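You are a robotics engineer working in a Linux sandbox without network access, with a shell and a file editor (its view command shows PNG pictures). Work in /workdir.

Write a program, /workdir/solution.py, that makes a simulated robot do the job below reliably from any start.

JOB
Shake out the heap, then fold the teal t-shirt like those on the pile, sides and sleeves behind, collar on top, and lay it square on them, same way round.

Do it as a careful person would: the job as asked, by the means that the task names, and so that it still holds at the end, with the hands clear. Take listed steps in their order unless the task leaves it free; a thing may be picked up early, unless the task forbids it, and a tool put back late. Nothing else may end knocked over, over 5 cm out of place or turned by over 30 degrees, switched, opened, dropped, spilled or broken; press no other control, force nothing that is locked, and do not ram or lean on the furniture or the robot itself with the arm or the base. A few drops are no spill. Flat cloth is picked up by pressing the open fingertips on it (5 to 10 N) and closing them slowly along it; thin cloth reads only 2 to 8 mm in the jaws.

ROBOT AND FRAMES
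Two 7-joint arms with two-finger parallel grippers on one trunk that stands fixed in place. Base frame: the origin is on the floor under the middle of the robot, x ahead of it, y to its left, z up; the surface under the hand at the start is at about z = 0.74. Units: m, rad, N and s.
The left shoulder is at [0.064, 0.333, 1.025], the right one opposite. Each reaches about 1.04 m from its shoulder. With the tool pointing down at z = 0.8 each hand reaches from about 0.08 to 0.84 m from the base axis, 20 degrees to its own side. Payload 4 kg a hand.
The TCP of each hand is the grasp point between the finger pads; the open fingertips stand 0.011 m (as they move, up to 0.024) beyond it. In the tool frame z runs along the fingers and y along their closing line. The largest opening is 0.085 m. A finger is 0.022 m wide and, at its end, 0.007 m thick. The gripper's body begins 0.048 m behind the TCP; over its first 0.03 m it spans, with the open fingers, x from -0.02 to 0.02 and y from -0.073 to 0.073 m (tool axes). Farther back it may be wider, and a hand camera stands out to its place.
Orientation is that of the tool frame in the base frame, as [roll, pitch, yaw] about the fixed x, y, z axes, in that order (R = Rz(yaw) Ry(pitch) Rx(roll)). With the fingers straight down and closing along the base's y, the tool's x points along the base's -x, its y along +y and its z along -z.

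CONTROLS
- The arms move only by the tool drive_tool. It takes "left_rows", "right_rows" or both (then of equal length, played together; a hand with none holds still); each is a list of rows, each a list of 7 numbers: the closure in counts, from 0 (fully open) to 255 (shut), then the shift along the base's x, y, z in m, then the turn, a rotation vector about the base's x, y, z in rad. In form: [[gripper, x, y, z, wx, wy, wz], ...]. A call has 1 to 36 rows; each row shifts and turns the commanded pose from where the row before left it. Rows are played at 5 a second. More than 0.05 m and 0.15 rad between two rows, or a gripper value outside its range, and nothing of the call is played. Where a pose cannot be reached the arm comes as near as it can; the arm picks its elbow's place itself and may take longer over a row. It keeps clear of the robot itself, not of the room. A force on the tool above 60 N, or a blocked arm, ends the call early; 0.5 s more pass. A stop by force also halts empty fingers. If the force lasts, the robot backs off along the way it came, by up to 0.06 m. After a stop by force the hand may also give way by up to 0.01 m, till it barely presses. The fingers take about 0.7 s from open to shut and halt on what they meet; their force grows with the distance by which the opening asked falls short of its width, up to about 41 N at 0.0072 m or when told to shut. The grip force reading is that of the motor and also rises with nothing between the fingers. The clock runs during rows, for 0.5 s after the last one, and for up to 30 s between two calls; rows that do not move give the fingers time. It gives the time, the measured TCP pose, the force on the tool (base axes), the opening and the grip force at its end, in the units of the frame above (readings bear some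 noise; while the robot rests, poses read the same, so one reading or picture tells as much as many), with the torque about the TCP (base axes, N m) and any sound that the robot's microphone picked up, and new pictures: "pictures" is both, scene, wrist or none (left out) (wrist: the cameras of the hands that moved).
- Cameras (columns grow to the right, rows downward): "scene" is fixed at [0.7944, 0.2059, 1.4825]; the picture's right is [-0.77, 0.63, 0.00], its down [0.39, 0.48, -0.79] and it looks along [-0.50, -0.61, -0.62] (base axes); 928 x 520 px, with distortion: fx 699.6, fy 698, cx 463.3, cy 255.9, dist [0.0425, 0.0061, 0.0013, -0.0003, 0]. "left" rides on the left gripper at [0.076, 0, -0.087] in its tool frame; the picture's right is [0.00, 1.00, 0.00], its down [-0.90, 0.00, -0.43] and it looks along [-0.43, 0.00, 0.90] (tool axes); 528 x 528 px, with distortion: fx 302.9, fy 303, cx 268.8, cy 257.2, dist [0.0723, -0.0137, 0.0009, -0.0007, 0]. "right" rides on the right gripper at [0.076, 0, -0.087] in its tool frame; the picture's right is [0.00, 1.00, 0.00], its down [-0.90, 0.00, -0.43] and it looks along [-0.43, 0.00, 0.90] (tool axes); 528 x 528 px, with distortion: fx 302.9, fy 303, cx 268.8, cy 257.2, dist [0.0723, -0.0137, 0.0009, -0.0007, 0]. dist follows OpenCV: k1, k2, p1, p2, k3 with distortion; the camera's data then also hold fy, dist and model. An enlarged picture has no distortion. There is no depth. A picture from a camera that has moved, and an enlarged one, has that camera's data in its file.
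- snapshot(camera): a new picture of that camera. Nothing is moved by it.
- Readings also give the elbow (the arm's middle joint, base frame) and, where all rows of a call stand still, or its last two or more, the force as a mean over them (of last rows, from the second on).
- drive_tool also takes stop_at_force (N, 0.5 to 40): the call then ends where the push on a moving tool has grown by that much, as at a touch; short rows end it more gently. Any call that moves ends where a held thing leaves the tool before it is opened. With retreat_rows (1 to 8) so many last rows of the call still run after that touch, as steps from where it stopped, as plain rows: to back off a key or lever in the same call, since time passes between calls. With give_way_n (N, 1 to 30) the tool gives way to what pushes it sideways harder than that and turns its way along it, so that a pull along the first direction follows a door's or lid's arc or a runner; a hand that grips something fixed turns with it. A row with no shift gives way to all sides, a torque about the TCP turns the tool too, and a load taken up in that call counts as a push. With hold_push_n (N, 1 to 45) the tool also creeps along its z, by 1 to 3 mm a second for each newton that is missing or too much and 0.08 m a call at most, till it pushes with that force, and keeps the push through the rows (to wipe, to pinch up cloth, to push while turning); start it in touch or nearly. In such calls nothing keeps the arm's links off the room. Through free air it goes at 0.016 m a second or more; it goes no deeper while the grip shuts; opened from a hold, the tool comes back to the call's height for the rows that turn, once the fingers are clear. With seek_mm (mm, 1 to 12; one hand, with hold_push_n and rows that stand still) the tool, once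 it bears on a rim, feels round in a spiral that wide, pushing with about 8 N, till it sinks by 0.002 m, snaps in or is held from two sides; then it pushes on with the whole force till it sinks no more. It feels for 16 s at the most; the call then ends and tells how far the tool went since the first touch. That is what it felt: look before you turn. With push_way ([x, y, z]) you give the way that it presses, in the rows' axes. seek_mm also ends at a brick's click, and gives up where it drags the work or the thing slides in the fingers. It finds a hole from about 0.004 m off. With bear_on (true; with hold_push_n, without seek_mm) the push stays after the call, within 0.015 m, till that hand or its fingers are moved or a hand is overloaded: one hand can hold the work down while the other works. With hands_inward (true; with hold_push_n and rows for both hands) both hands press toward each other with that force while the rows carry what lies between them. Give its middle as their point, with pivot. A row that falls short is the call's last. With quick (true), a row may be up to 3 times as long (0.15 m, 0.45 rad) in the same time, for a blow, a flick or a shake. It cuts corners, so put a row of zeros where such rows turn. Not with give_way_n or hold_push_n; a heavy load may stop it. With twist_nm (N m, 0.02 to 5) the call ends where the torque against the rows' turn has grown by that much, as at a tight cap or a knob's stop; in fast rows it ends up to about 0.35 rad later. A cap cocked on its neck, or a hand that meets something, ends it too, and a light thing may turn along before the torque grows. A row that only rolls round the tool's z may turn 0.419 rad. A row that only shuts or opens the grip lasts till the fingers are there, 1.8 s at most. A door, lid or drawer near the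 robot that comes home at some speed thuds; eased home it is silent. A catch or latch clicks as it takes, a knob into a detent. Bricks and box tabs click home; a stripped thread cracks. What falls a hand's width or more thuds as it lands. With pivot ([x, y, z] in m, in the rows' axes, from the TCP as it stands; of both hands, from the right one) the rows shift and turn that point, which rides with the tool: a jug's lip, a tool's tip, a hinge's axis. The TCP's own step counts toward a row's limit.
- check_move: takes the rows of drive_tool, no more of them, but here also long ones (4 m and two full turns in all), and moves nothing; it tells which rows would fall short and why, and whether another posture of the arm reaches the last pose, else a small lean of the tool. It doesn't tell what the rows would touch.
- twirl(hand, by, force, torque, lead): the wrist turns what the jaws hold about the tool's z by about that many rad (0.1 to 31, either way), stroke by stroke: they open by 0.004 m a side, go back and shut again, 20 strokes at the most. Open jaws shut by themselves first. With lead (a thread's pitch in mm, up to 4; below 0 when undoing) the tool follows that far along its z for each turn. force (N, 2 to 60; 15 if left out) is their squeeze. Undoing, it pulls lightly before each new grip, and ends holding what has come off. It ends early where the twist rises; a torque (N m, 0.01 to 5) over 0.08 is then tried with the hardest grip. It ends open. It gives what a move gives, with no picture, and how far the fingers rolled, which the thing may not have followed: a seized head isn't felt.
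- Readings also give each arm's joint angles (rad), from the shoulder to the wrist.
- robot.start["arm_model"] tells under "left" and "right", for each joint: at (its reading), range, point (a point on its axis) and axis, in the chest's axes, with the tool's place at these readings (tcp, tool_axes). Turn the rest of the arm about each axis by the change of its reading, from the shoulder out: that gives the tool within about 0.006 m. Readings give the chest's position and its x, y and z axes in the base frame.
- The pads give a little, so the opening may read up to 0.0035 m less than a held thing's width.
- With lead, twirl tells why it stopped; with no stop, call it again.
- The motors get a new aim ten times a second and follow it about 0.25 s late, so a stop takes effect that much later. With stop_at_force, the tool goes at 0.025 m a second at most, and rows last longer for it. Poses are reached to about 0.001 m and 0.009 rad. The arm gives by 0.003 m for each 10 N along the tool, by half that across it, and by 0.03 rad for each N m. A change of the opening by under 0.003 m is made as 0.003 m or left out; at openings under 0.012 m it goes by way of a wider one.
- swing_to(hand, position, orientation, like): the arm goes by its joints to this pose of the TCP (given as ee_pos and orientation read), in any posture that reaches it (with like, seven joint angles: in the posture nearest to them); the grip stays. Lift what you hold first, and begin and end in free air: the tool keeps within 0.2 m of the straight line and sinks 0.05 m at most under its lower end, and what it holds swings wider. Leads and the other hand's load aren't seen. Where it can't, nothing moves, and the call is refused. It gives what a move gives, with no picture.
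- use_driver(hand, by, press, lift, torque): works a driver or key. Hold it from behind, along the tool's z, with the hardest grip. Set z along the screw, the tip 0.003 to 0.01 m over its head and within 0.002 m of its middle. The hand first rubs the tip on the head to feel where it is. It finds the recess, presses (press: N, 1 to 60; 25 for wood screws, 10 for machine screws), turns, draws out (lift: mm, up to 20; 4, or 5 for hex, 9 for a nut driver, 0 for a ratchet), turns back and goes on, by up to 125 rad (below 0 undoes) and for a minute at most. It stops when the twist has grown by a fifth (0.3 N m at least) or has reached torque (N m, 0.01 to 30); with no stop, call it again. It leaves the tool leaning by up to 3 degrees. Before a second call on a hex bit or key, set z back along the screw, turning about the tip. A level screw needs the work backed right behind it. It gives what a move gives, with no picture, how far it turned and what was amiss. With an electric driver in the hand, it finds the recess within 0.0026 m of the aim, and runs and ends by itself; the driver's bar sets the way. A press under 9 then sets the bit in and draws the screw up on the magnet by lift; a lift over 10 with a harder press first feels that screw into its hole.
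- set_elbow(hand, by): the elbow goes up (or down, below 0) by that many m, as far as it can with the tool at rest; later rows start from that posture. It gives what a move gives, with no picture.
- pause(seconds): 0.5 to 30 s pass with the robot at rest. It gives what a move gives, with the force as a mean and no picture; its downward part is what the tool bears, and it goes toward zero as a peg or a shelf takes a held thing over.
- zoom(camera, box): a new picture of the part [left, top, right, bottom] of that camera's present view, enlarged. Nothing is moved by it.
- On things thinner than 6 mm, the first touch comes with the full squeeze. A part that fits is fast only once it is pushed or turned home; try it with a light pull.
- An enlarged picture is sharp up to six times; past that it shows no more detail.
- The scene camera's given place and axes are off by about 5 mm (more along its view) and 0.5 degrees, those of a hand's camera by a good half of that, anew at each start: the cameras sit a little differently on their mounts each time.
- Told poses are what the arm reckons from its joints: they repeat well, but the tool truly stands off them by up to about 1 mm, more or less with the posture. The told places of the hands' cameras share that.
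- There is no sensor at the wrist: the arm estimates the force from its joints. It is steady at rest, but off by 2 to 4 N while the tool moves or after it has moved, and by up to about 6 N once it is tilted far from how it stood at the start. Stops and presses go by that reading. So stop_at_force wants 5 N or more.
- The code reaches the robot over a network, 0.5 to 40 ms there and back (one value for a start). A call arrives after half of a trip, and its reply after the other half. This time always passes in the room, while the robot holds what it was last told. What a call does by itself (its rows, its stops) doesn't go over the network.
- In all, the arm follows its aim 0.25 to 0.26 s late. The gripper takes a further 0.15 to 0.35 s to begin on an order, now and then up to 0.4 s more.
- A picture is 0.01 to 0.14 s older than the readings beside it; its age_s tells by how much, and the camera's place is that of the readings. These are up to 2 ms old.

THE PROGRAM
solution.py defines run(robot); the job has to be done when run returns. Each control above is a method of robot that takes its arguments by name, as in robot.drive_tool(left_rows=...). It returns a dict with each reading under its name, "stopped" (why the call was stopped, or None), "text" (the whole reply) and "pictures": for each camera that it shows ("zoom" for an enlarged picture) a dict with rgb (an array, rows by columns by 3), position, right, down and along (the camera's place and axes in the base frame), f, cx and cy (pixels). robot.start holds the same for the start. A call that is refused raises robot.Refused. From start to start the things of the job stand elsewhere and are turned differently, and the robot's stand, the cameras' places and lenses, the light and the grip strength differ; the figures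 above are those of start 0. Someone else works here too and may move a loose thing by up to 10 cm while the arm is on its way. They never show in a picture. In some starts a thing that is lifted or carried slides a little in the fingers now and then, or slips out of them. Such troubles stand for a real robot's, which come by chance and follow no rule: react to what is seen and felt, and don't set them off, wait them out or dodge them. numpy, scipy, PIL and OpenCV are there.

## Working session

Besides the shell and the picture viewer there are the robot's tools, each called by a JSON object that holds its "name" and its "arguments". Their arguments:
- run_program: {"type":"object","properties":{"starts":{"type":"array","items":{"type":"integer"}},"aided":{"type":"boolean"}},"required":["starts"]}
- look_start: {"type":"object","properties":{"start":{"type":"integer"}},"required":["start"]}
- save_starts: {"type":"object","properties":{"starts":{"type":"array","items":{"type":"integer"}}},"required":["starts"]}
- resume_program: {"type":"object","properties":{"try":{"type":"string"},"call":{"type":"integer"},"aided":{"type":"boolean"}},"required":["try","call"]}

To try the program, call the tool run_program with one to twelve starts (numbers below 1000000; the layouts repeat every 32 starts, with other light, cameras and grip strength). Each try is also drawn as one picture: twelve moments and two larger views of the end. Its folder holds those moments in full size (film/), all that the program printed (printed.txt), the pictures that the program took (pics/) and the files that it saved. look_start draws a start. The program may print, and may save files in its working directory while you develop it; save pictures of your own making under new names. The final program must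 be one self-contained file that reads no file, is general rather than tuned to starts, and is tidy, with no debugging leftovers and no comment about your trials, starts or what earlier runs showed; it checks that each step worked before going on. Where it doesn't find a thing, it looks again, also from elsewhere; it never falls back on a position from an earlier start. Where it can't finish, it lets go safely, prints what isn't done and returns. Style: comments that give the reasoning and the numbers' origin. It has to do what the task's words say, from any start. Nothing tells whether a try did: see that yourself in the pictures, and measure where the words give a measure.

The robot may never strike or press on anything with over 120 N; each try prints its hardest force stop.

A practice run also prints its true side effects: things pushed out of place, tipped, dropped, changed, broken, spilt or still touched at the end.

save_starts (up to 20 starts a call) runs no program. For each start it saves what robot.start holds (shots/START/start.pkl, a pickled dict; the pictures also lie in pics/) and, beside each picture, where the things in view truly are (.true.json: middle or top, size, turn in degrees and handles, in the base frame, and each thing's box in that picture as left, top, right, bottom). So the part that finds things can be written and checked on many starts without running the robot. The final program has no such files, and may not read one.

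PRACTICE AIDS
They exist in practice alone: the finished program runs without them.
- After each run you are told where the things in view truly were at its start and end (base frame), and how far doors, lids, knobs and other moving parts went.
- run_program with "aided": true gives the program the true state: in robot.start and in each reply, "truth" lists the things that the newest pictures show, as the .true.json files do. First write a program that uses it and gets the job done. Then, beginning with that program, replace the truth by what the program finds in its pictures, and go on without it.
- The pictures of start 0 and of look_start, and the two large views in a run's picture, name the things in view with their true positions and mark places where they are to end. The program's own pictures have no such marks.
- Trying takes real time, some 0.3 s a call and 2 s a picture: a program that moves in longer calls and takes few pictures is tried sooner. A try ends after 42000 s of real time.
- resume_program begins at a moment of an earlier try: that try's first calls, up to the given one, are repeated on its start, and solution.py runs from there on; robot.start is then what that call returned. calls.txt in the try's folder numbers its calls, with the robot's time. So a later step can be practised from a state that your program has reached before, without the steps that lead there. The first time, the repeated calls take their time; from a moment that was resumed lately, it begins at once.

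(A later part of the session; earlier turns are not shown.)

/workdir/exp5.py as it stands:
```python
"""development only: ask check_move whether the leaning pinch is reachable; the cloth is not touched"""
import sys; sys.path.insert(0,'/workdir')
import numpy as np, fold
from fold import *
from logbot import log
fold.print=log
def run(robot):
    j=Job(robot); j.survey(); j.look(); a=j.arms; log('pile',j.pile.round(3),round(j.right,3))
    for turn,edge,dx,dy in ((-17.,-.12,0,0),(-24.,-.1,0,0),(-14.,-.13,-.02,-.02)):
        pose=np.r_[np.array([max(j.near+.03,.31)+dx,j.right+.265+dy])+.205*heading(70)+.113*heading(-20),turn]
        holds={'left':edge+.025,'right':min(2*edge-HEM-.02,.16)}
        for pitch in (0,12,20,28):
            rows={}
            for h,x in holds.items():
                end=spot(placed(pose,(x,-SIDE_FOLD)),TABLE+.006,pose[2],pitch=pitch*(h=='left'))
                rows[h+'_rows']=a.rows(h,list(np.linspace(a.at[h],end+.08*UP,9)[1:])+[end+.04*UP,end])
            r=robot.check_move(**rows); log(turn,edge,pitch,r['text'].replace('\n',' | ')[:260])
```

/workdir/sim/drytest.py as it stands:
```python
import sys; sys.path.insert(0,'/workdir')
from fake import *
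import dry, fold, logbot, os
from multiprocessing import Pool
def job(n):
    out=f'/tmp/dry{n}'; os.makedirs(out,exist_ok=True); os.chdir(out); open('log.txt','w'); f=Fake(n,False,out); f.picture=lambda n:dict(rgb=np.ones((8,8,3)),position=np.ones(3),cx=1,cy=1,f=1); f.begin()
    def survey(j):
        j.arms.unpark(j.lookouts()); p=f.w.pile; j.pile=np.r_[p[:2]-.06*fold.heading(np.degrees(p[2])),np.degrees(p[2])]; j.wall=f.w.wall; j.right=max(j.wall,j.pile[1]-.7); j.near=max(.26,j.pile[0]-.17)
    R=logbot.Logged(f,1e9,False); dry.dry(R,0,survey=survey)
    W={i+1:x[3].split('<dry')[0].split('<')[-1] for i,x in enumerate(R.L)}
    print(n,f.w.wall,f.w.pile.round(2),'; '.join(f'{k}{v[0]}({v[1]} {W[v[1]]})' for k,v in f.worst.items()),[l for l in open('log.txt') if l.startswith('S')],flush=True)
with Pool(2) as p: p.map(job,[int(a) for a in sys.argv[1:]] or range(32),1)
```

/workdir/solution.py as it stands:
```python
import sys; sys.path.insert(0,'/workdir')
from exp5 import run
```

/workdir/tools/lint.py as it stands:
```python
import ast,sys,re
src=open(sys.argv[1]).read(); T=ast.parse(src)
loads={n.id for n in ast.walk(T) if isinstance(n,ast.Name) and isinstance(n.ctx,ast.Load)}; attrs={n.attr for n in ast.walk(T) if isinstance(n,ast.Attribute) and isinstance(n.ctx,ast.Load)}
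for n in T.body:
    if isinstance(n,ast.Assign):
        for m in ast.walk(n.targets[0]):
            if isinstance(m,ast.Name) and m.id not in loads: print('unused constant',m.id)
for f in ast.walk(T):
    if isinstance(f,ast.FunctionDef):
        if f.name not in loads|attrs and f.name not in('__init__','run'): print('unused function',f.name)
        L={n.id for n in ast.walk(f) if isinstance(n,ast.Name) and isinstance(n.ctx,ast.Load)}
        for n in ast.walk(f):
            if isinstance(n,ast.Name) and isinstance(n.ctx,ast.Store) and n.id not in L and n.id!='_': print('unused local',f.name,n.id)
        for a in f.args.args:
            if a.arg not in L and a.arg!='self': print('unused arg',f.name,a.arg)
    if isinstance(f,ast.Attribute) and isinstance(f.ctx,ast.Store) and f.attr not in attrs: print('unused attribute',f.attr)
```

{"name": "run_program", "arguments": {"starts": [8,14,22,0,21,1]}}

```text
start 8: the program ran to its end; ended at 26 s after 22 calls; force stops 0; side effects: none; picture: runs/020_start8/film.png
truly, at the start (base frame, m): teal t-shirt middle [0.596, -0.413, 0.786], its own corners (two of the hem, then the upper outer ends) [[0.506, -0.356, 0.742], [0.534, -0.379, 0.741], [0.494, -0.437, 0.77], [0.497, -0.423, 0.744]], the middle of its top edge [0.651, -0.444, 0.818], 13% lying open; folded teal t-shirt middle [0.415, 0.089, 0.775], turned -86.0 degrees; folded teal t-shirt middle [0.431, 0.086, 0.755], turned -89.0 degrees; stock board middle [0.423, 0.085, 0.743], turned -87.0 degrees
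truly, at the end (base frame, m): teal t-shirt middle [0.596, -0.413, 0.786], its own corners (two of the hem, then the upper outer ends) [[0.506, -0.356, 0.742], [0.534, -0.379, 0.741], [0.494, -0.437, 0.77], [0.497, -0.423, 0.744]], the middle of its top edge [0.651, -0.444, 0.818], 13% lying open

start 14: the program ran to its end; ended at 25 s after 22 calls; force stops 0; side effects: none; picture: runs/020_start14/film.png
truly, at the start (base frame, m): teal t-shirt middle [0.612, -0.432, 0.786], its own corners (two of the hem, then the upper outer ends) [[0.505, -0.423, 0.742], [0.541, -0.43, 0.741], [0.532, -0.501, 0.77], [0.528, -0.487, 0.744]], the middle of its top edge [0.674, -0.435, 0.818], 13% lying open; folded teal t-shirt middle [0.435, 0.095, 0.775], turned -97.0 degrees; folded teal t-shirt middle [0.45, 0.082, 0.755], turned -100.0 degrees; stock board middle [0.442, 0.09, 0.743], turned -98.0 degrees
truly, at the end (base frame, m): teal t-shirt middle [0.612, -0.432, 0.786], its own corners (two of the hem, then the upper outer ends) [[0.505, -0.423, 0.742], [0.541, -0.43, 0.741], [0.532, -0.501, 0.77], [0.528, -0.487, 0.744]], the middle of its top edge [0.674, -0.435, 0.818], 13% lying open

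start 22: the program ran to its end; ended at 26 s after 22 calls; force stops 0; side effects: none; picture: runs/020_start22/film.png
truly, at the start (base frame, m): teal t-shirt middle [0.598, -0.414, 0.786], its own corners (two of the hem, then the upper outer ends) [[0.512, -0.349, 0.742], [0.539, -0.375, 0.741], [0.494, -0.43, 0.77], [0.498, -0.416, 0.744]], the middle of its top edge [0.65, -0.449, 0.819], 12% lying open; folded teal t-shirt middle [0.423, 0.071, 0.775], turned -92.0 degrees; folded teal t-shirt middle [0.44, 0.06, 0.755], turned -95.0 degrees; stock board middle [0.431, 0.067, 0.743], turned -93.0 degrees
truly, at the end (base frame, m): teal t-shirt middle [0.598, -0.414, 0.786], its own corners (two of the hem, then the upper outer ends) [[0.512, -0.349, 0.742], [0.539, -0.375, 0.741], [0.494, -0.43, 0.77], [0.498, -0.416, 0.744]], the middle of its top edge [0.65, -0.449, 0.819], 12% lying open

start 0: the program ran to its end; ended at 25 s after 22 calls; force stops 0; side effects: none; picture: runs/020_start0/film.png
truly, at the start (base frame, m): teal t-shirt middle [0.63, -0.384, 0.786], its own corners (two of the hem, then the upper outer ends) [[0.527, -0.354, 0.742], [0.561, -0.368, 0.741], [0.539, -0.436, 0.77], [0.537, -0.422, 0.744]], the middle of its top edge [0.69, -0.398, 0.819], 13% lying open; folded teal t-shirt middle [0.44, 0.113, 0.775], turned -101.0 degrees; folded teal t-shirt middle [0.454, 0.104, 0.755], turned -103.0 degrees; stock board middle [0.448, 0.108, 0.743], turned -102.0 degrees
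truly, at the end (base frame, m): teal t-shirt middle [0.63, -0.384, 0.786], its own corners (two of the hem, then the upper outer ends) [[0.527, -0.354, 0.742], [0.561, -0.368, 0.741], [0.539, -0.436, 0.77], [0.537, -0.422, 0.744]], the middle of its top edge [0.69, -0.398, 0.819], 13% lying open

start 21: the program ran to its end; ended at 26 s after 22 calls; force stops 0; side effects: none; picture: runs/020_start21/film.png
truly, at the start (base frame, m): teal t-shirt middle [0.533, -0.393, 0.786], its own corners (two of the hem, then the upper outer ends) [[0.441, -0.339, 0.742], [0.47, -0.361, 0.741], [0.432, -0.421, 0.77], [0.434, -0.407, 0.744]], the middle of its top edge [0.589, -0.422, 0.818], 12% lying open; folded teal t-shirt middle [0.421, 0.127, 0.775], turned -92.0 degrees; folded teal t-shirt middle [0.438, 0.115, 0.755], turned -95.0 degrees; stock board middle [0.429, 0.122, 0.743], turned -93.0 degrees
truly, at the end (base frame, m): teal t-shirt middle [0.533, -0.393, 0.786], its own corners (two of the hem, then the upper outer ends) [[0.441, -0.339, 0.742], [0.47, -0.361, 0.741], [0.432, -0.421, 0.77], [0.434, -0.407, 0.744]], the middle of its top edge [0.589, -0.422, 0.818], 12% lying open

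start 1: the program ran to its end; ended at 28 s after 22 calls; force stops 0; side effects: none; picture: runs/020_start1/film.png
truly, at the start (base frame, m): teal t-shirt middle [0.611, -0.505, 0.786], its own corners (two of the hem, then the upper outer ends) [[0.504, -0.505, 0.742], [0.541, -0.509, 0.741], [0.539, -0.58, 0.77], [0.533, -0.567, 0.744]], the middle of its top edge [0.674, -0.501, 0.818], 13% lying open; folded teal t-shirt middle [0.444, 0.057, 0.775], turned -89.0 degrees; folded teal t-shirt middle [0.462, 0.05, 0.755], turned -92.0 degrees; stock board middle [0.452, 0.053, 0.743], turned -90.0 degrees
truly, at the end (base frame, m): teal t-shirt middle [0.611, -0.505, 0.786], its own corners (two of the hem, then the upper outer ends) [[0.504, -0.505, 0.742], [0.541, -0.509, 0.741], [0.539, -0.58, 0.77], [0.533, -0.567, 0.744]], the middle of its top edge [0.674, -0.501, 0.818], 13% lying open
```

```bash
cd /workdir; cp v/solution_018.py solution.py; for n in 8 14 22 0 21 1; do echo == $n; cut -c1-210 runs/020_start$n/log.txt; done | awk '{k=$0; sub(/^[^ ]+ [^ ]+ [^ ]+ /,"",k); print}' | head -90
```

```text
== 8
pile [0.344 0.086 3.994] -0.59
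-17.0 -0.12 0 every row is in reach
-17.0 -0.12 12 every row is in reach
-17.0 -0.12 20 every row is in reach
-17.0 -0.12 28 every row is in reach
-24.0 -0.1 0 every row is in reach
-24.0 -0.1 12 every row is in reach
-24.0 -0.1 20 every row is in reach
-24.0 -0.1 28 every row is in reach
-14.0 -0.13 0 every row is in reach
-14.0 -0.13 12 every row is in reach
-14.0 -0.13 20 every row is in reach
-14.0 -0.13 28 every row is in reach
== 14
pile [ 0.37   0.105 -6.729] -0.587
-17.0 -0.12 0 every row is in reach
-17.0 -0.12 12 every row is in reach
-17.0 -0.12 20 every row is in reach
-17.0 -0.12 28 every row is in reach
-24.0 -0.1 0 every row is in reach
-24.0 -0.1 12 every row is in reach
-24.0 -0.1 20 every row is in reach
-24.0 -0.1 28 every row is in reach
-14.0 -0.13 0 every row is in reach
-14.0 -0.13 12 every row is in reach
-14.0 -0.13 20 every row is in reach
-14.0 -0.13 28 every row is in reach
== 22
pile [ 0.357  0.075 -1.42 ] -0.59
-17.0 -0.12 0 every row is in reach
-17.0 -0.12 12 every row is in reach
-17.0 -0.12 20 every row is in reach
-17.0 -0.12 28 every row is in reach
-24.0 -0.1 0 every row is in reach
-24.0 -0.1 12 every row is in reach
-24.0 -0.1 20 every row is in reach
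-24.0 -0.1 28 every row is in reach
-14.0 -0.13 0 every row is in reach
-14.0 -0.13 12 every row is in reach
-14.0 -0.13 20 every row is in reach
-14.0 -0.13 28 every row is in reach
== 0
pile [  0.372   0.13  -10.806] -0.57
-17.0 -0.12 0 every row is in reach
-17.0 -0.12 12 every row is in reach
-17.0 -0.12 20 every row is in reach
-17.0 -0.12 28 every row is in reach
-24.0 -0.1 0 every row is in reach
-24.0 -0.1 12 every row is in reach
-24.0 -0.1 20 every row is in reach
-24.0 -0.1 28 every row is in reach
-14.0 -0.13 0 every row is in reach
-14.0 -0.13 12 every row is in reach
-14.0 -0.13 20 every row is in reach
-14.0 -0.13 28 every row is in reach
== 21
pile [ 0.354  0.124 -1.533] -0.576
-17.0 -0.12 0 every row is in reach
-17.0 -0.12 12 every row is in reach
-17.0 -0.12 20 every row is in reach
-17.0 -0.12 28 every row is in reach
-24.0 -0.1 0 every row is in reach
-24.0 -0.1 12 every row is in reach
-24.0 -0.1 20 every row is in reach
-24.0 -0.1 28 every row is in reach
-14.0 -0.13 0 every row is in reach
-14.0 -0.13 12 every row is in reach
-14.0 -0.13 20 every row is in reach
-14.0 -0.13 28 every row is in reach
== 1
pile [0.371 0.052 0.875] -0.648
-17.0 -0.12 0 every row is in reach
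-17.0 -0.12 12 every row is in reach
-17.0 -0.12 20 every row is in reach
-17.0 -0.12 28 every row is in reach
-24.0 -0.1 0 every row is in reach
-24.0 -0.1 12 every row is in reach
-24.0 -0.1 20 every row is in reach
-24.0 -0.1 28 every row is in reach
-14.0 -0.13 0 every row is in reach
-14.0 -0.13 12 every row is in reach
-14.0 -0.13 20 every row is in reach
-14.0 -0.13 28 every row is in reach
```

```bash
cd /workdir; ls; ls v | tail -20; diff <(grep -v '# DEV' fold.py) v/solution_018.py; nproc
```

```text
__pycache__
dev.py
devrun.py
dry.py
exp1.py
exp2.py
exp3.py
exp4.py
exp5.py
fold.py
logbot.py
pics
resumed.py
runs
shots
sim
solution.py
start0
tools
v
a2.png
b.png
c.png
devwrapper.py
f1.png
f2.png
fold_011.py
fold_013.py
fold_013b.py
fold_014.py
fold_014a.py
fold_016.py
fold_017.py
fold_018.py
solution_014.py
solution_018.py
starts0.png
starts1.png
starts2.png
starts3.png
337,343c337,339
< def spot(xy, z, yaw, tilt=0.0, pitch=0.0):
<     """A waypoint: the fingertips' place, the camera's side, the outward tilt that is wanted,
<     and a further lean of the fingers towards the camera's side."""
<     return np.array([xy[0], xy[1], z, yaw, tilt, pitch], float)
< 
< 
< UP = spot((0, 0), 1, 0)
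---
> def spot(xy, z, yaw, tilt=0.0):
>     """A waypoint: the fingertips' place, the camera's side, and the outward tilt that is wanted."""
>     return np.array([xy[0], xy[1], z, yaw, tilt], float)
394,395c390
<         untilted = Rotation.from_euler('xyz', [180, -point[5], point[3]], degrees=True)
<         turn = Rotation.from_rotvec(axis * tilt) * untilted
---
>         turn = Rotation.from_rotvec(axis * tilt) * Rotation.from_euler('xz', [180, point[3]], degrees=True)
491c486
<             paths[hand] = [point + (gap + height) * UP for height in (0.08, 0.04, 0.012, 0)]
---
>             paths[hand] = [point + [0, 0, gap + height, 0, 0] for height in (0.08, 0.04, 0.012, 0)]
495c490
<             self.drive({hand: self.rows(hand, [path[-1] - depth * UP for depth in depths])
---
>             self.drive({hand: self.rows(hand, [path[-1] - [0, 0, depth, 0, 0] for depth in depths])
517c512
<         self.move({hand: [self.at[hand] + 0.1 * UP] for hand in hands})
---
>         self.move({hand: [self.at[hand] + [0, 0, 0.1, 0, 0]] for hand in hands})
520c515,516
<         self.move({hand: [self.at[hand] - 0.1 * UP, self.at[hand]] * 2 + [self.at[hand]] * 2 for hand in hands}, 0.55)
---
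>         stroke = np.array([0, 0, 0.1, 0, 0])
>         self.move({hand: [self.at[hand] - stroke, self.at[hand]] * 2 + [self.at[hand]] * 2 for hand in hands}, 0.55)
638c634
<                 self.arms.move({hand: [lookout + spot(shift, 0, 0)] for hand, lookout in self.lookouts().items()}, 0.4)
---
>                 self.arms.move({hand: [lookout + [*shift, 0, 0, 0]] for hand, lookout in self.lookouts().items()}, 0.4)
811c807
<             paths[hand] = [arms.at[hand] * 0.7 + top * 0.3 + 0.05 * UP, top]
---
>             paths[hand] = [arms.at[hand] * 0.7 + top * 0.3 + [0, 0, 0.05, 0, 0], top]
933,938c929,931
<         holds = {'left': fold + 0.025, 'right': min(2 * fold - HEM - 0.02, 0.16)}
<         # High up the right hand has to tilt, and the left tilts with it by about 12 to keep its camera clear.
<         # It leans that much as it pinches, since turning the held corner inward would flute the hanging cloth.
<         self.pinch({hand: spot(placed(pose, (x, -SIDE_FOLD)), TABLE + 0.003, pose[2], pitch=12 * (hand == 'left'))
<                     for hand, x in holds.items()}, FOLD_OPENING)
<         holds['left'] -= 0.003      # keeps the held line taut
---
>         holds = {'left': fold + 0.022, 'right': min(2 * fold - HEM - 0.02, 0.16)}
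>         self.pinch({hand: spot(placed(pose, (x, -SIDE_FOLD)), TABLE + 0.003, pose[2]) for hand, x in holds.items()},
>                    FOLD_OPENING)
940a934
>             # High up the right hand has to tilt; the left tilts with it to keep its camera clear.
949,950c943,944
<         # zigzag, which leaves the top layer 0.006 back, 0.005 to the left and turned by a degree.
<         pile = np.append(placed(self.pile, ((FOLD_EDGE - fold) / 2 + 0.006, -0.005)), self.pile[2] - 1)
---
>         # zigzag, which leaves the top layer 0.005 to the left and turned by a degree.
>         pile = np.append(placed(self.pile, ((FOLD_EDGE - fold) / 2, -0.005)), self.pile[2] - 1)
981,984c975,976
<         # Each half of an edge is taken by itself, so that a slight slant doesn't count.  White lettering
<         # on the fold reads as a notch in up to half of it, so the edge is taken from the outer third.
<         halves = [half for side in past for half in np.array_split(side, 2)]
<         if any(half.max() > np.clip(np.percentile(half, 67), 0, 0.018) + 0.016 for half in halves):
---
>         # Each half of an edge is taken by itself, so that a slight slant doesn't count.
>         if max(half.max() - max(np.median(half), 0) for side in past for half in np.array_split(side, 2)) > 0.016:
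986,987c978
<         # Smooth cloth has dark lines on 0.001 of this band at most; a crease 0.03 long makes 0.003.
<         if creased > 0.003:
---
>         if creased > 0.02:
2
```

```bash
cd /workdir; grep -v '# DEV' fold.py > /tmp/cand.py; python tools/lint.py /tmp/cand.py; awk 'length>120' /tmp/cand.py | wc -l; wc /tmp/cand.py; cd sim; timeout 500 python drytest.py 2>&1 | tail -30
```

```text
0
 1064  7222 55712 /tmp/cand.py
3 -0.537 [ 0.42  0.21 -0.02] right joint step 0.45(22 trail); left q2 -0.44(117 fold_onto_pile) []
2 -0.54 [0.49 0.16 0.19]  []
5 -0.6 [0.47 0.2  0.02]  []
4 -0.585 [ 0.41  0.21 -0.12] left joint step 0.46(64 look); left q2 -0.44(114 fold_onto_pile) []
7 -0.535 [ 0.48  0.23 -0.02]  []
6 -0.545 [ 0.46  0.18 -0.14]  []
9 -0.5 [0.43 0.26 0.05] right joint step 0.46(71 trail); left q2 -0.44(114 fold_onto_pile) []
8 -0.597 [0.42 0.09 0.07] right joint step 0.76(1 unpark); left q2 -0.45(119 fold_onto_pile) []
10 -0.497 [0.52 0.26 0.05] right joint step 0.47(71 trail) []
11 -0.49 [0.42 0.2  0.1 ] right joint step 0.46(22 trail); right elbow wall 0.113(50 release); left q2 -0.48(114 fold_onto_pile) []
12 -0.535 [ 0.48  0.16 -0.09]  []
13 -0.497 [0.47 0.26 0.05] right joint step 0.46(71 trail) []
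14 -0.6 [ 0.44  0.1  -0.12]  []
15 -0.587 [ 0.43  0.17 -0.12] left q2 -0.39(119 fold_onto_pile) []
16 -0.502 [ 0.5   0.18 -0.12]  []
17 -0.492 [0.47 0.27 0.05] right joint step 0.46(71 trail) []
18 -0.6 [0.43 0.14 0.23] left q2 -0.48(120 fold_onto_pile) []
19 -0.49 [ 0.44  0.22 -0.1 ] left q2 -0.36(114 fold_onto_pile) []
20 -0.495 [ 0.52  0.2  -0.14] right joint step 0.46(22 trail) []
21 -0.603 [ 0.42  0.13 -0.03] right joint step 0.49(1 unpark); left q2 -0.42(119 fold_onto_pile) []
22 -0.593 [ 0.42  0.07 -0.03] left q2 -0.37(119 fold_onto_pile) []
23 -0.49 [0.43 0.27 0.05] right joint step 0.47(71 trail); left q2 -0.44(114 fold_onto_pile) []
24 -0.5 [ 0.49  0.28 -0.31] right joint step 0.5(71 trail) []
25 -0.487 [0.43 0.27 0.05] right joint step 0.47(71 trail); left q2 -0.44(114 fold_onto_pile) []
26 -0.54 [ 0.49  0.19 -0.14]  []
27 -0.5 [0.41 0.28 0.02] right joint step 0.47(71 trail); left q2 -0.48(114 fold_onto_pile) []
28 -0.54 [ 0.48  0.29 -0.16] right joint step 0.5(71 trail) []
29 -0.5 [0.5  0.23 0.02] right joint step 0.47(22 trail) []
30 -0.492 [0.42 0.26 0.17] right joint step 0.46(71 trail); left q2 -0.5(114 fold_onto_pile) []
31 -0.482 [ 0.44  0.3  -0.1 ] right joint step 0.51(71 trail); left q2 -0.38(113 fold_onto_pile) []
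```

```bash
cd /workdir; sed -n 1,560p /tmp/cand.py
```

```text
"""Shake out a heaped t-shirt, fold it like those on the pile and lay it on them.

Opening.  Whatever point of a shirt is held, the cloth that hangs lowest is a hem
corner or a sleeve, and from either of those it is the other one across the
diagonal.  So the hands take the lowest tip in turn; the tip is first trailed onto
the table, where one picture gives its place.  Laid down from the diagonal, the shirt
shows the sleeve above the held hem corner, and from those two it hangs flat.

Folding.  Cloth that is lifted along a line falls into a fold on that line.  The
shirt is lifted by the cross fold, which puts the hem behind, and then by one side
fold, which puts that side and sleeve behind.  The other side goes under as the shirt
is lowered onto the pile in a zigzag.

Whenever the hands are empty they look at the shirt from above, and what they see
decides the next step, so a step that fails is done again from wherever it left off.

Lengths are in m and angles in degrees.  A garment's own axes are x towards its collar
and y to the left of that, seen from above.
"""
import time

import cv2
import numpy as np
from scipy.optimize import least_squares
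from scipy.spatial.transform import Rotation

HANDS = ('left', 'right')
OTHER = {'left': 'right', 'right': 'left'}
TABLE = 0.74
PILE_TOP = TABLE + 0.044        # a board of 0.006 and two shirts of 0.019 each

# The arm's links, from its model.  Poses are planned for the fingertips, where the
# cloth leaves the hand; they stand 0.011 to 0.024 beyond the TCP.
UPPER_ARM, FOREARM, WRIST_TO_TCP, TCP_TO_TIP = 0.42, 0.314, 0.309, 0.022
WIDE = 0.085
MOST_ROWS = 6                   # in short calls a lost grip is noticed soon, and none is broken off as too slow
EMPTY = 0.0011                  # empty jaws read up to 0.0008, a single pinch of jersey 0.0014


def mirrored(half):
    half = np.array(half, float)
    return np.vstack([half, half[::-1] * [1, -1]])


# Outlines measured in pictures from above, with the middle of the print as origin.
HEM, SEAM, COLLAR = -0.405, 0.23, 0.252
CROSS_FOLD, SIDE_FOLD = -0.105, 0.137
FOLD_EDGE = CROSS_FOLD - 0.012  # the loop of a fold bulges past the line that was held
SHOULDER = (0.202, 0.222)
NECK = [(0.235, 0.085), (COLLAR, 0.072), (0.238, 0.04)]
SLEEVE_TIP = (0.085, 0.36)
SLEEVE = [(-0.03, SEAM), (-0.048, 0.278), SLEEVE_TIP]
SHIRT = mirrored([(HEM, SEAM), *SLEEVE, SHOULDER, *NECK])
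NECKLINE = mirrored([(0.222, 0.14), *NECK])
FOLDED = mirrored([(-0.109, 0.138), (0.216, 0.138), (0.228, 0.085), (0.242, 0.072), (0.23, 0.04)])
PRINT_AREA = 0.0141             # its yellow part, in square metres
DIAGONAL = 0.77                 # from a hem corner to the far sleeve
FROM_COLLAR = 0.71              # from one side of the collar to the far hem corner
FROM_INSIDE = 0.56              # from a point within the outline to the farthest corner, roughly

# A hanging corner stands out of the pleats above it by only 0.015 to 0.03, and a finger is 0.022 wide.
TIP_INSET = 0.01
# Openings for a pinch: the wider, the more layers it gathers.
TIP_OPENING, SEAM_OPENING, FOLD_OPENING = 0.035, 0.05, 0.055
PUSH = 9                        # N, within the 5 to 10 that pick up flat cloth
# Hem corner and sleeve tip are 0.51 apart, less what both grips take up.  Pulled wider the armpit
# opens and throws a ridge across the chest; held closer the collar end flops over.
SIDE_SPAN = 0.46
# A hanging shirt lands about this far behind the hands, so they go that much past a fold.
OVERLAY = 0.05
# The collar's direction when spread (as the held side lies along y) and when halved.
SPREAD_TURN, HALVED_TURN = -75, -20
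TIME_ALLOWED = 42000            # s of real time, after which a try is ended


class Setback(Exception):
    """A step did not work; the job goes on from whatever state that leaves."""


def band(back, front, half_width):
    """A rectangle across the garment."""
    return mirrored([(back, half_width), (front, half_width)])


def heading(angle):
    return np.array([np.cos(np.radians(angle)), np.sin(np.radians(angle))])


def bearing(vector):
    return np.degrees(np.arctan2(vector[1], vector[0]))


def wrapped(angle):
    return (angle + 180) % 360 - 180


def placed(pose, points):
    """Points in a garment's own axes, for the garment at pose (x, y, angle)."""
    c, s = heading(pose[2])
    return np.asarray(points, float) @ [[c, s], [-s, c]] + pose[:2]


def own(pose, points):
    """The inverse of placed."""
    c, s = heading(pose[2])
    return (np.asarray(points, float) - pose[:2]) @ [[c, -s], [s, c]]


# ------------------------------------------------------------------------ vision

CELL = 0.0025
ORIGIN = np.array([0.1, -0.85])
GRID = np.stack(np.meshgrid(np.arange(400), np.arange(600), indexing='ij'), -1) * CELL + ORIGIN


def project(picture, points):
    """The pixels of base frame points."""
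    p = points - np.asarray(picture['position'])
    depth = p @ picture['along']
    x, y = (p @ picture[axis] / np.maximum(depth, 1e-3) for axis in ('right', 'down'))
    x, y = np.clip(x, -1.6, 1.6), np.clip(y, -1.6, 1.6)     # the lens model ends there
    k1, k2, p1, p2, k3 = picture.get('dist', np.zeros(5))
    r2 = x * x + y * y
    gain = 1 + r2 * (k1 + r2 * (k2 + r2 * k3))
    u = (x * gain + 2 * p1 * x * y + p2 * (r2 + 2 * x * x)) * picture['f'] + picture['cx']
    v = (y * gain + 2 * p2 * x * y + p1 * (r2 + 2 * y * y)) * picture.get('fy', picture['f']) + picture['cy']
    return u.astype(np.float32), v.astype(np.float32)


def disc(radius):
    return cv2.getStructuringElement(cv2.MORPH_ELLIPSE, (2 * round(radius / CELL) + 1,) * 2)


def area_of(outline, margin=0.0):
    """The cells that an outline covers, grown or shrunk by a margin."""
    cells = np.zeros(GRID.shape[:2], np.uint8)
    corners = (np.asarray(outline) - ORIGIN)[:, ::-1] / CELL
    cv2.fillPoly(cells, [np.round(corners).astype(np.int32)], 1)
    return (cv2.dilate if margin > 0 else cv2.erode)(cells, disc(abs(margin))) > 0


def blobs(cells, least):
    """The connected parts of at least that area, the largest first."""
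    count, labels, stats, _ = cv2.connectedComponentsWithStats(cells.astype(np.uint8))
    sizes = stats[:, cv2.CC_STAT_AREA] * CELL ** 2
    return [labels == i for i in sorted(range(1, count), key=lambda i: -sizes[i]) if sizes[i] >= least]


def sample(image, points):
    """Values of a map at points between its cells."""
    at = np.clip((np.asarray(points) - ORIGIN) / CELL, 0, np.array(image.shape) - 1.001)
    i, j = at.astype(int).T
    a, b = (at % 1).T
    return ((image[i, j] * (1 - b) + image[i, j + 1] * b) * (1 - a)
            + (image[i + 1, j] * (1 - b) + image[i + 1, j + 1] * b) * a)


def along_edges(outline, step=0.008):
    return np.vstack([np.linspace(a, b, max(1, round(np.linalg.norm(b - a) / step)), endpoint=False)
                      for a, b in zip(outline, np.roll(outline, -1, 0))])


def is_teal(rgb):
    """Red over the other two is 0.45 to 0.7 in the teal cloth, over 0.85 elsewhere."""
    red, others = rgb[..., 0], (rgb[..., 1] + rgb[..., 2]) / 2
    return (red < 0.78 * others) & (others > red + 8)


def dark_lines(rgb):
    """Where plain cloth is 8 % darker than the 0.012 around it.  The knit's stripes make only 3 %."""
    plain = cv2.erode(is_teal(rgb).astype(np.float32), disc(0.0075))
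    light = np.log(rgb[..., 1] + rgb[..., 2]) * plain
    fine, broad = (cv2.GaussianBlur(light, (0, 0), cells) / (cv2.GaussianBlur(plain, (0, 0), cells) + 1e-6)
                   for cells in (1, 5))
    return (fine - broad) * plain < -0.08


class Photo:
    """A picture from an open hand, with what is needed to leave the robot out of it."""

    def __init__(self, picture, other_arm):
        self.picture = picture
        self.eye = np.asarray(picture['position'])
        self.other_arm = other_arm      # as balls: (middle, radius)
        rgb = cv2.GaussianBlur(np.asarray(picture['rgb'], np.float32), (0, 0), 0.8) + 1
        v, u = np.indices(rgb.shape[:2])
        u, v = (u - picture['cx']) / picture['f'], (v - picture['cy']) / picture['f']
        # The open fingers reach into the picture's lower corners, the palm into its bottom.
        clear = ~((v > 0.11) & (abs(u) > 0.31) | (v > 0.55))
        self.clear = clear.astype(np.uint8)
        # Table and walls are near grey, so they give the colour cast.
        grey = clear & (rgb.min(2) > 0.62 * rgb.max(2)) & (rgb.min(2) > 60)
        cast = np.median(rgb[grey], 0) if grey.sum() > 2000 else np.ones(3)
        self.rgb = rgb / (cast / cast.mean()).astype(np.float32)


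class TopView:
    """The photos merged into a map of the level plane at one height."""

    def __init__(self, photos, height):
        plane = np.dstack([GRID, np.full(GRID.shape[:2], height)])
        best = np.zeros(GRID.shape[:2])
        self.rgb = np.ones(plane.shape, np.float32)
        self.creases = np.zeros(best.shape, bool)
        for photo in photos:
            u, v = project(photo.picture, plane)
            ray = plane - photo.eye
            ray /= np.linalg.norm(ray, axis=2, keepdims=True)
            # The steepest view counts, since it shifts raised cloth the least.
            steep = -ray[..., 2] * cv2.remap(photo.clear, u, v, cv2.INTER_NEAREST)
            for middle, radius in photo.other_arm:
                offset = middle - photo.eye
                steep[ray @ offset > np.sqrt(max(offset @ offset - radius ** 2, 0))] = 0
            seen = cv2.remap(photo.rgb, u, v, cv2.INTER_LINEAR, borderMode=cv2.BORDER_REPLICATE)
            self.rgb[steep > best] = seen[steep > best]
            self.creases[steep > best] = dark_lines(seen)[steep > best]
            best = np.maximum(best, steep)
        self.known = best > 0.5
        red, green, blue = self.rgb.transpose(2, 0, 1)
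        teal = cv2.morphologyEx((self.known & is_teal(self.rgb)).astype(np.uint8), cv2.MORPH_OPEN, disc(CELL)) > 0
        # Yellow with cloth round it is the print; the white parts of that are holes to fill.
        yellow = self.known & (blue < 0.66 * green) & (red > green) & (red > 60)
        self.print = np.zeros_like(teal)
        for blob in blobs(yellow, 0.0004):
            rim = (cv2.dilate(blob.astype(np.uint8), disc(0.015)) > 0) & ~blob & self.known
            if teal[rim].mean() > 0.3:
                self.print |= blob
        cloth = cv2.morphologyEx((teal | self.print).astype(np.uint8), cv2.MORPH_CLOSE, disc(0.005))
        contours, _ = cv2.findContours(cloth, cv2.RETR_EXTERNAL, cv2.CHAIN_APPROX_SIMPLE)
        self.cloth = (cv2.drawContours(cloth, contours, -1, 1, -1) > 0) & self.known

    def hide(self, cells):
        self.known = self.known & ~cells
        self.cloth = self.cloth & ~cells
        self.print = self.print & ~cells
        return self

    def matcher(self, outline):
        """A function that tells for a pose which points of an outline are in view, and how far from an edge."""
        bare = cv2.dilate((self.known & ~self.cloth).astype(np.uint8), disc(CELL)) > 0
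        gap = cv2.distanceTransform((~(self.cloth & bare)).astype(np.uint8), cv2.DIST_L2, 5) * CELL
        known = cv2.erode(self.known.astype(np.uint8), disc(0.005)).astype(np.float32)
        points = along_edges(outline)
        return lambda pose: [sample(image, placed(np.asarray(pose), points)) for image in (known, gap)]

    def agreement(self, outline, pose, within=0.008, match=None):
        """The share of an outline that lies on the cloth's edges.  What can't be seen counts a little against it."""
        seen, gap = (match or self.matcher(outline))(pose)
        return (seen * np.clip(1.5 - gap / within, 0, 1)).sum() / (seen.sum() + 15)

    def fit(self, outline, guesses):
        """The pose that lays an outline on the cloth's edges, and its agreement."""
        match = self.matcher(outline)
        pose = np.array(max(guesses, key=lambda guess: self.agreement(outline, guess, 0.02, match)), float)
        for scale in (0.015, 0.004):
            seen = match(pose)[0] > 0.5
            if seen.sum() > 10:
                pose = least_squares(lambda p: match(p)[1][seen], pose, loss='cauchy', f_scale=scale,
                                     x_scale=[0.01, 0.01, 3], max_nfev=40).x
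        return pose, self.agreement(outline, pose, match=match)

    def shows_print(self):
        return self.print.sum() * CELL ** 2 > 0.1 * PRINT_AREA

    def prints(self, turn):
        """The poses of the prints that show nearly whole.  A print is square, so its angle is the one nearest turn."""
        poses = []
        closed = cv2.morphologyEx(self.print.astype(np.uint8), cv2.MORPH_CLOSE, disc(0.005))
        for blob in blobs(closed, 0.85 * PRINT_AREA):
            square = GRID[area_of(cv2.convexHull(GRID[blob].astype(np.float32))[:, 0])]
            # Raised to the fourth power, the corners all point one way.
            corners = (((square - square.mean(0)) @ [1, 1j]) ** 4).sum()
            poses.append(np.append(square.mean(0), turn + wrapped(np.angle(-corners, deg=True) - 4 * turn) / 4))
        return poses

    def collar(self, pose):
        """The collar's middle in the shirt's own axes, if its edge shows.  A smooth neckline agrees
        with the outline by 0.75, one with a corner turned in by 0.64."""
        guesses = [(*placed(pose, (x, y)), pose[2]) for x in np.linspace(-0.03, 0.015, 4)
                   for y in np.linspace(-0.04, 0.04, 9)]
        # There and back again makes a closed outline of the open line.
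        fitted, agreement = self.fit(np.vstack([NECKLINE, NECKLINE[-2:0:-1]]), guesses)
        return own(pose, placed(fitted, (NECK[-1][0], 0))) if agreement > 0.6 else None

    def clearance(self):
        """How far each cell lies from bare table."""
        return cv2.distanceTransform((self.cloth | ~self.known).astype(np.uint8), cv2.DIST_L2, 5) * CELL

    def share(self, cells, outline):
        """The share of the visible area inside an outline that these cells take up."""
        inside = area_of(outline, -0.008) & self.known
        return cells[inside].sum() / max(inside.sum(), 1)

    def covered(self, outline):
        return self.share(self.cloth, outline)

    def creased(self, outline):
        return self.share(self.creases, outline)

    def extent(self, start, angle):
        """How far the cloth reaches from a point in a direction, looking no farther than 0.3."""
        steps = np.arange(0, 0.3, CELL / 2)
        return steps[sample(self.cloth, start + np.outer(steps, heading(angle))) > 0.5].max(initial=0)


def find_pile(photos, before):
    """The pose of the pile's top shirt.  Where it is hidden or has not clearly moved, the pose from before."""
    view = TopView(photos, PILE_TOP)
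    for pose in view.prints(0):
        # The print gives the pose, since the lower shirt blurs the outline; that tells where the collar is.
        agreement, pose = max((view.agreement(FOLDED, pose + [0, 0, turn], 0.012), (*pose[:2], pose[2] + turn))
                              for turn in (0, 90, 180, -90))
        whole = view.known[area_of(placed(pose, band(-0.075, 0.075, 0.075)))].all()
        moved = before is None or (np.hypot(*(pose - before)[:2]) < 0.13
                                   and agreement > view.agreement(FOLDED, before, 0.012) + 0.04)
        if whole and moved and agreement > 0.6:
            return np.array(pose)
    return before


def find_wall(photo, pile):
    """The y of the wall on the right: the longest straight step in colour that runs along x."""
    view = TopView([photo], TABLE)
    view.hide(cv2.dilate(view.cloth.astype(np.uint8), disc(0.03)) > 0)
    colour = cv2.GaussianBlur(np.log(view.rgb), (0, 0), 1)
    usable = cv2.erode(view.known.astype(np.uint8), disc(0.015)) > 0
    usable &= (abs(GRID[..., 0] - pile[0] - 0.25) < 0.3) & (abs(GRID[..., 1] - pile[1] + 0.7) < 0.17)
    # Shadows change the brightness gradually and leave the tint, so the tint weighs more.
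    step = np.roll(colour, 2, 1) - np.roll(colour, -2, 1)
    step = np.dstack([step.mean(2), 4 * (step[..., 0] - step[..., 2])]) * usable[..., None]
    strength = np.linalg.norm(step.sum(0), axis=1) / (usable.sum(0) + 30)
    return GRID[0, strength.argmax(), 1] if strength.max() > 0.04 else None


# ------------------------------------------------------------------------ motion

def spot(xy, z, yaw, tilt=0.0, pitch=0.0):
    """A waypoint: the fingertips' place, the camera's side, the outward tilt that is wanted,
    and a further lean of the fingers towards the camera's side."""
    return np.array([xy[0], xy[1], z, yaw, tilt, pitch], float)


UP = spot((0, 0), 1, 0)


class Arms:
    """Moves the hands along waypoints and watches what they hold."""

    def __init__(self, robot):
        self.robot = robot
        self.state = dict(robot.start)
        chest = np.array(self.state['chest position'])
        self.shoulder = {hand: chest + self.state['arm_model'][hand]['point'][1] for hand in HANDS}
        self.opening = dict.fromkeys(HANDS, WIDE)
        self.holding = set()
        self.at = {}

    def call(self, name, **arguments):
        try:
            reply = getattr(self.robot, name)(**arguments)
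        except self.robot.Refused as refusal:
            reply = dict(self.robot.pause(seconds=0.5), stopped=f'refused: {refusal}')
        self.state.update(reply)
        return reply

    def tcp(self, hand):
        return np.array(self.state[hand + '_ee_pos']), Rotation.from_euler('xyz', self.state[hand + '_orientation'])

    def tip(self, hand):
        position, turn = self.tcp(hand)
        return position + turn.apply([0, 0, TCP_TO_TIP])

    def outward(self, hand, xy):
        return bearing(np.asarray(xy) - self.shoulder[hand][:2])

    def facing(self, hand, xy, z, tilt=0.0):
        """A waypoint with the camera on the far side, where the wrist is in the middle of its range."""
        return spot(xy, z, self.outward(hand, xy), tilt)

    def pose(self, hand, point):
        """The TCP pose for a waypoint.  The tool tilts in the arm's plane, as little as the joints allow."""
        offset = point[:3] - self.shoulder[hand]
        tilt = np.radians(np.arange(-25, 95, 0.25))
        out = np.hypot(*offset[:2]) - (WRIST_TO_TCP + TCP_TO_TIP) * np.sin(tilt)
        up = offset[2] + (WRIST_TO_TCP + TCP_TO_TIP) * np.cos(tilt)
        span = np.hypot(out, up)
        forearm = np.arctan2(out, up) + np.arccos(
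            np.clip((span ** 2 + FOREARM ** 2 - UPPER_ARM ** 2) / (2 * span * FOREARM), -1, 1))
        # The elbow allows spans from 0.24 to 0.73 and the wrist bends by 2.04 rad; keep some reserve.
        beyond = (np.maximum(span - 0.70, 0) + np.maximum(0.26 - span, 0)
                  + 0.2 * np.maximum(np.pi - tilt - forearm - 1.92, 0))
        tilt = tilt[np.argmin(100 * beyond + abs(tilt - np.radians(point[4])))]
        axis = np.append(heading(bearing(offset) - 90), 0)
        untilted = Rotation.from_euler('xyz', [180, -point[5], point[3]], degrees=True)
        turn = Rotation.from_rotvec(axis * tilt) * untilted
        return point[:3] - turn.apply([0, 0, TCP_TO_TIP]), turn

    def row(self, hand, shift=(0, 0, 0), turn=(0, 0, 0)):
        return [float(value) for value in (255 * max(1 - self.opening[hand] / WIDE, 0), *shift, *turn)]

    def rows(self, hand, points):
        """The rows that lead from where the hand stands through these waypoints."""
        poses = [self.tcp(hand)] + [self.pose(hand, point) for point in points]
        return [self.row(hand, q - p, (s * r.inv()).as_rotvec()) for (p, r), (q, s) in zip(poses, poses[1:])]

    def drive(self, rows, **options):
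        return self.call('drive_tool', **{hand + '_rows': rows[hand] for hand in rows}, **options)

    def check_hold(self):
        lost = {hand for hand in self.holding if self.state[hand + '_width'] < EMPTY}
        self.holding -= lost
        if lost:
            raise Setback('no cloth in the %s hand' % ' and '.join(sorted(lost)))

    def move(self, paths, speed=0.25, most_rows=MOST_ROWS):
        """Take each hand through its waypoints; the hands reach their nth waypoints together."""
        track = {hand: [self.at[hand]] for hand in paths}
        for leg in range(max(map(len, paths.values()))):
            ends = {hand: (track[hand][-1], path[min(leg, len(path) - 1)]) for hand, path in paths.items()}
            length = max(np.linalg.norm((b - a)[:3]) for a, b in ends.values())
            for count in range(int(length / (0.2 * speed) + 1), 80):
                points = {hand: np.linspace(a, b, count + 1) for hand, (a, b) in ends.items()}
                turns = [Rotation.concatenate([self.pose(hand, p)[1] for p in points[hand]]) for hand in paths]
                if max((turn[1:] * turn[:-1].inv()).magnitude().max() for turn in turns) < 0.28:
                    break
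            for hand in paths:
                track[hand] += list(points[hand][1:])
        done, last, stops = 0, len(track[hand]) - 1, 0
        while done < last:
            upto = done + int(np.ceil((last - done) / np.ceil((last - done) / most_rows)))
            rows = {hand: self.rows(hand, track[hand][done + 1:upto + 1]) for hand in paths}
            steps = np.vstack(list(rows.values()))
            quick = (np.linalg.norm(steps[:, 1:4], axis=1).max() > 0.0499
                     or np.linalg.norm(steps[:, 4:], axis=1).max() > 0.1499)
            stopped = self.drive(rows, quick=bool(quick))['stopped']
            misses = [sum(np.linalg.norm(track[hand][i][:3] - self.tip(hand)) for hand in paths)
                      for i in range(done + 1, upto + 1)]
            # A row that can't be reached also ends a call, without counting as a stop.
            stopped = stopped or misses[-1] > 0.03 and 'a hand fell short of its aim'
            done = done + 1 + int(np.argmin(misses)) if stopped else upto
            stops += bool(stopped)
            for hand in paths:
                self.at[hand] = np.append(self.tip(hand), track[hand][done][3:]) if stopped else track[hand][done]
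            self.check_hold()
            if stopped and (stops > 3 or 'force' in stopped or 'block' in stopped):
                raise Setback(stopped)

    def still(self, hands, rows=1, **options):
        """Open the fingers or press, with no shift of the hands' own."""
        self.drive({hand: [self.row(hand)] * rows for hand in hands}, **options)

    def open(self, hands, opening=WIDE):
        """The fingers open with the next rows."""
        self.opening.update(dict.fromkeys(hands, opening))
        self.holding -= set(hands)

    def close(self, hands, opening, reached, **options):
        """Close the fingers towards an opening.  Tells whether they got within reached, without a stop.

        A row that only works the grip waits for the fingers to come to rest, which in soft cloth can
        take so long that the controller breaks the call off.  Rows that quiver by 0.0012 don't wait.
        """
        self.opening.update(dict.fromkeys(hands, opening))
        rows = {hand: [self.row(hand, (0.0012, 0, 0)), self.row(hand, (-0.0012, 0, 0))] * 2 for hand in hands}
        for _ in range(5):
            if self.drive(rows, **options)['stopped']:
                return False
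            if max(self.state[hand + '_width'] for hand in hands) < reached:
                return True
        return False

    def shut(self, hands):
        """Shut the fingers and check that they hold cloth, of which a thick wad reads 0.009."""
        for _ in range(2):
            if self.close(hands, 0, 0.011):
                break
        self.holding |= set(hands)
        self.check_hold()

    def pinch(self, targets, opening, unsure=0.0):
        """Pick up flat cloth: press the open fingertips on it at the targets and close them along it.

        Where something may stand higher than the targets, by unsure, the hands feel their way down.
        """
        self.opening.update(dict.fromkeys(targets, opening))
        paths = {}
        for hand, point in targets.items():
            # The fingertips draw back as they open, and tilted ones touch with an edge first.
            slant = np.linalg.norm(self.pose(hand, point)[1].apply([0, 0, 1])[:2])
            gap = 0.0105 - 0.013 * (opening / WIDE) ** 2 + 0.011 * slant + unsure
            paths[hand] = [point + (gap + height) * UP for height in (0.08, 0.04, 0.012, 0)]
        self.move(paths, 0.4)
        if unsure:
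            depths = np.linspace(0, unsure, int(unsure / 0.02) + 2)[1:]
            self.drive({hand: self.rows(hand, [path[-1] - depth * UP for depth in depths])
                        for hand, path in paths.items()}, stop_at_force=7)
        press = dict(hold_push_n=PUSH, push_way=[0, 0, -1])
        for _ in range(8):
            self.still(targets, 4, **press)
            if min(self.state[hand + '_contact_force'][2] for hand in targets) < PUSH - 3.5:
                continue
            # The push is kept down to 0.013, since to a smaller opening the jaws go by way of a wider one.
            if self.close(targets, 0.013, 0.017, **press):
                break
            # Fingers that stick and slip read as a dropped thing; press again from where they stand.
            self.opening.update({hand: max(self.state[hand + '_width'], 0.013) for hand in targets})
        else:
            raise Setback('the fingers found nothing to press on')
        for hand in targets:
            self.at[hand] = np.append(self.tip(hand), self.at[hand][3:])
        self.shut(targets)

    def release(self, hands):
        """Open only a little, so that the fingers don't push the cloth about, and rise."""
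        self.open(hands, 0.035)
        self.still(hands)
        self.move({hand: [self.at[hand] + 0.1 * UP] for hand in hands})

    def shake(self, hands):
        self.move({hand: [self.at[hand] - 0.1 * UP, self.at[hand]] * 2 + [self.at[hand]] * 2 for hand in hands}, 0.55)

    def photo(self, hand, picture=None):
        other = OTHER[hand]
        tcp, turn = self.tcp(other)
        joints = [self.shoulder[other], np.array(self.state[other + '_elbow']),
                  tcp - turn.apply([0, 0, WRIST_TO_TCP]), tcp - turn.apply([0, 0, 0.02])]
        balls = [(point, 0.06) for a, b in zip(joints, joints[1:]) for point in np.linspace(a, b, 10)]
        balls += [(tcp + turn.apply(place), 0.05) for place in ([0.08, 0, -0.11], [0, 0.04, -0.06], [0, -0.04, -0.06])]
        return Photo(picture or self.call('snapshot', camera=hand)['pictures'][hand], balls)

    def swing(self, hand, point, inward=0.0):
        """Go by the joints into the working posture: elbow up, or turned inward by so many rad.

        Rows let the elbow drift, by 0.1 sideways when the hand makes half a turn.
        """
        position, turn = self.pose(hand, point)
        self.call('swing_to', hand=hand, position=position.tolist(), orientation=turn.as_euler('xyz').tolist(),
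                  like=[inward, 0.3, inward, 1.2, 0, 1.2, 0])
        self.at[hand] = np.append(self.tip(hand), point[3:])

    def unpark(self, points):
        """From the start posture, which has the cameras on the near side, to the working one."""
        rows = {}
        for hand, y in zip(HANDS, (0.15, -0.26)):
            # Half a turn swings the camera past the hand's right, so first get clear of the wall.
            shift = (np.array([0.45, y, 1.15]) - self.tcp(hand)[0]) / 8
            rows[hand] = [self.row(hand, shift)] * 8
        self.drive(rows, quick=True)
        for hand, point in points.items():
            self.swing(hand, point)


# ----------------------------------------------------------------------- the job

class Job:
    def __init__(self, robot):
        self.arms = Arms(robot)
        self.began = time.monotonic()
        self.photos = []
        self.pile = None        # pose of the print on the pile's top shirt
```

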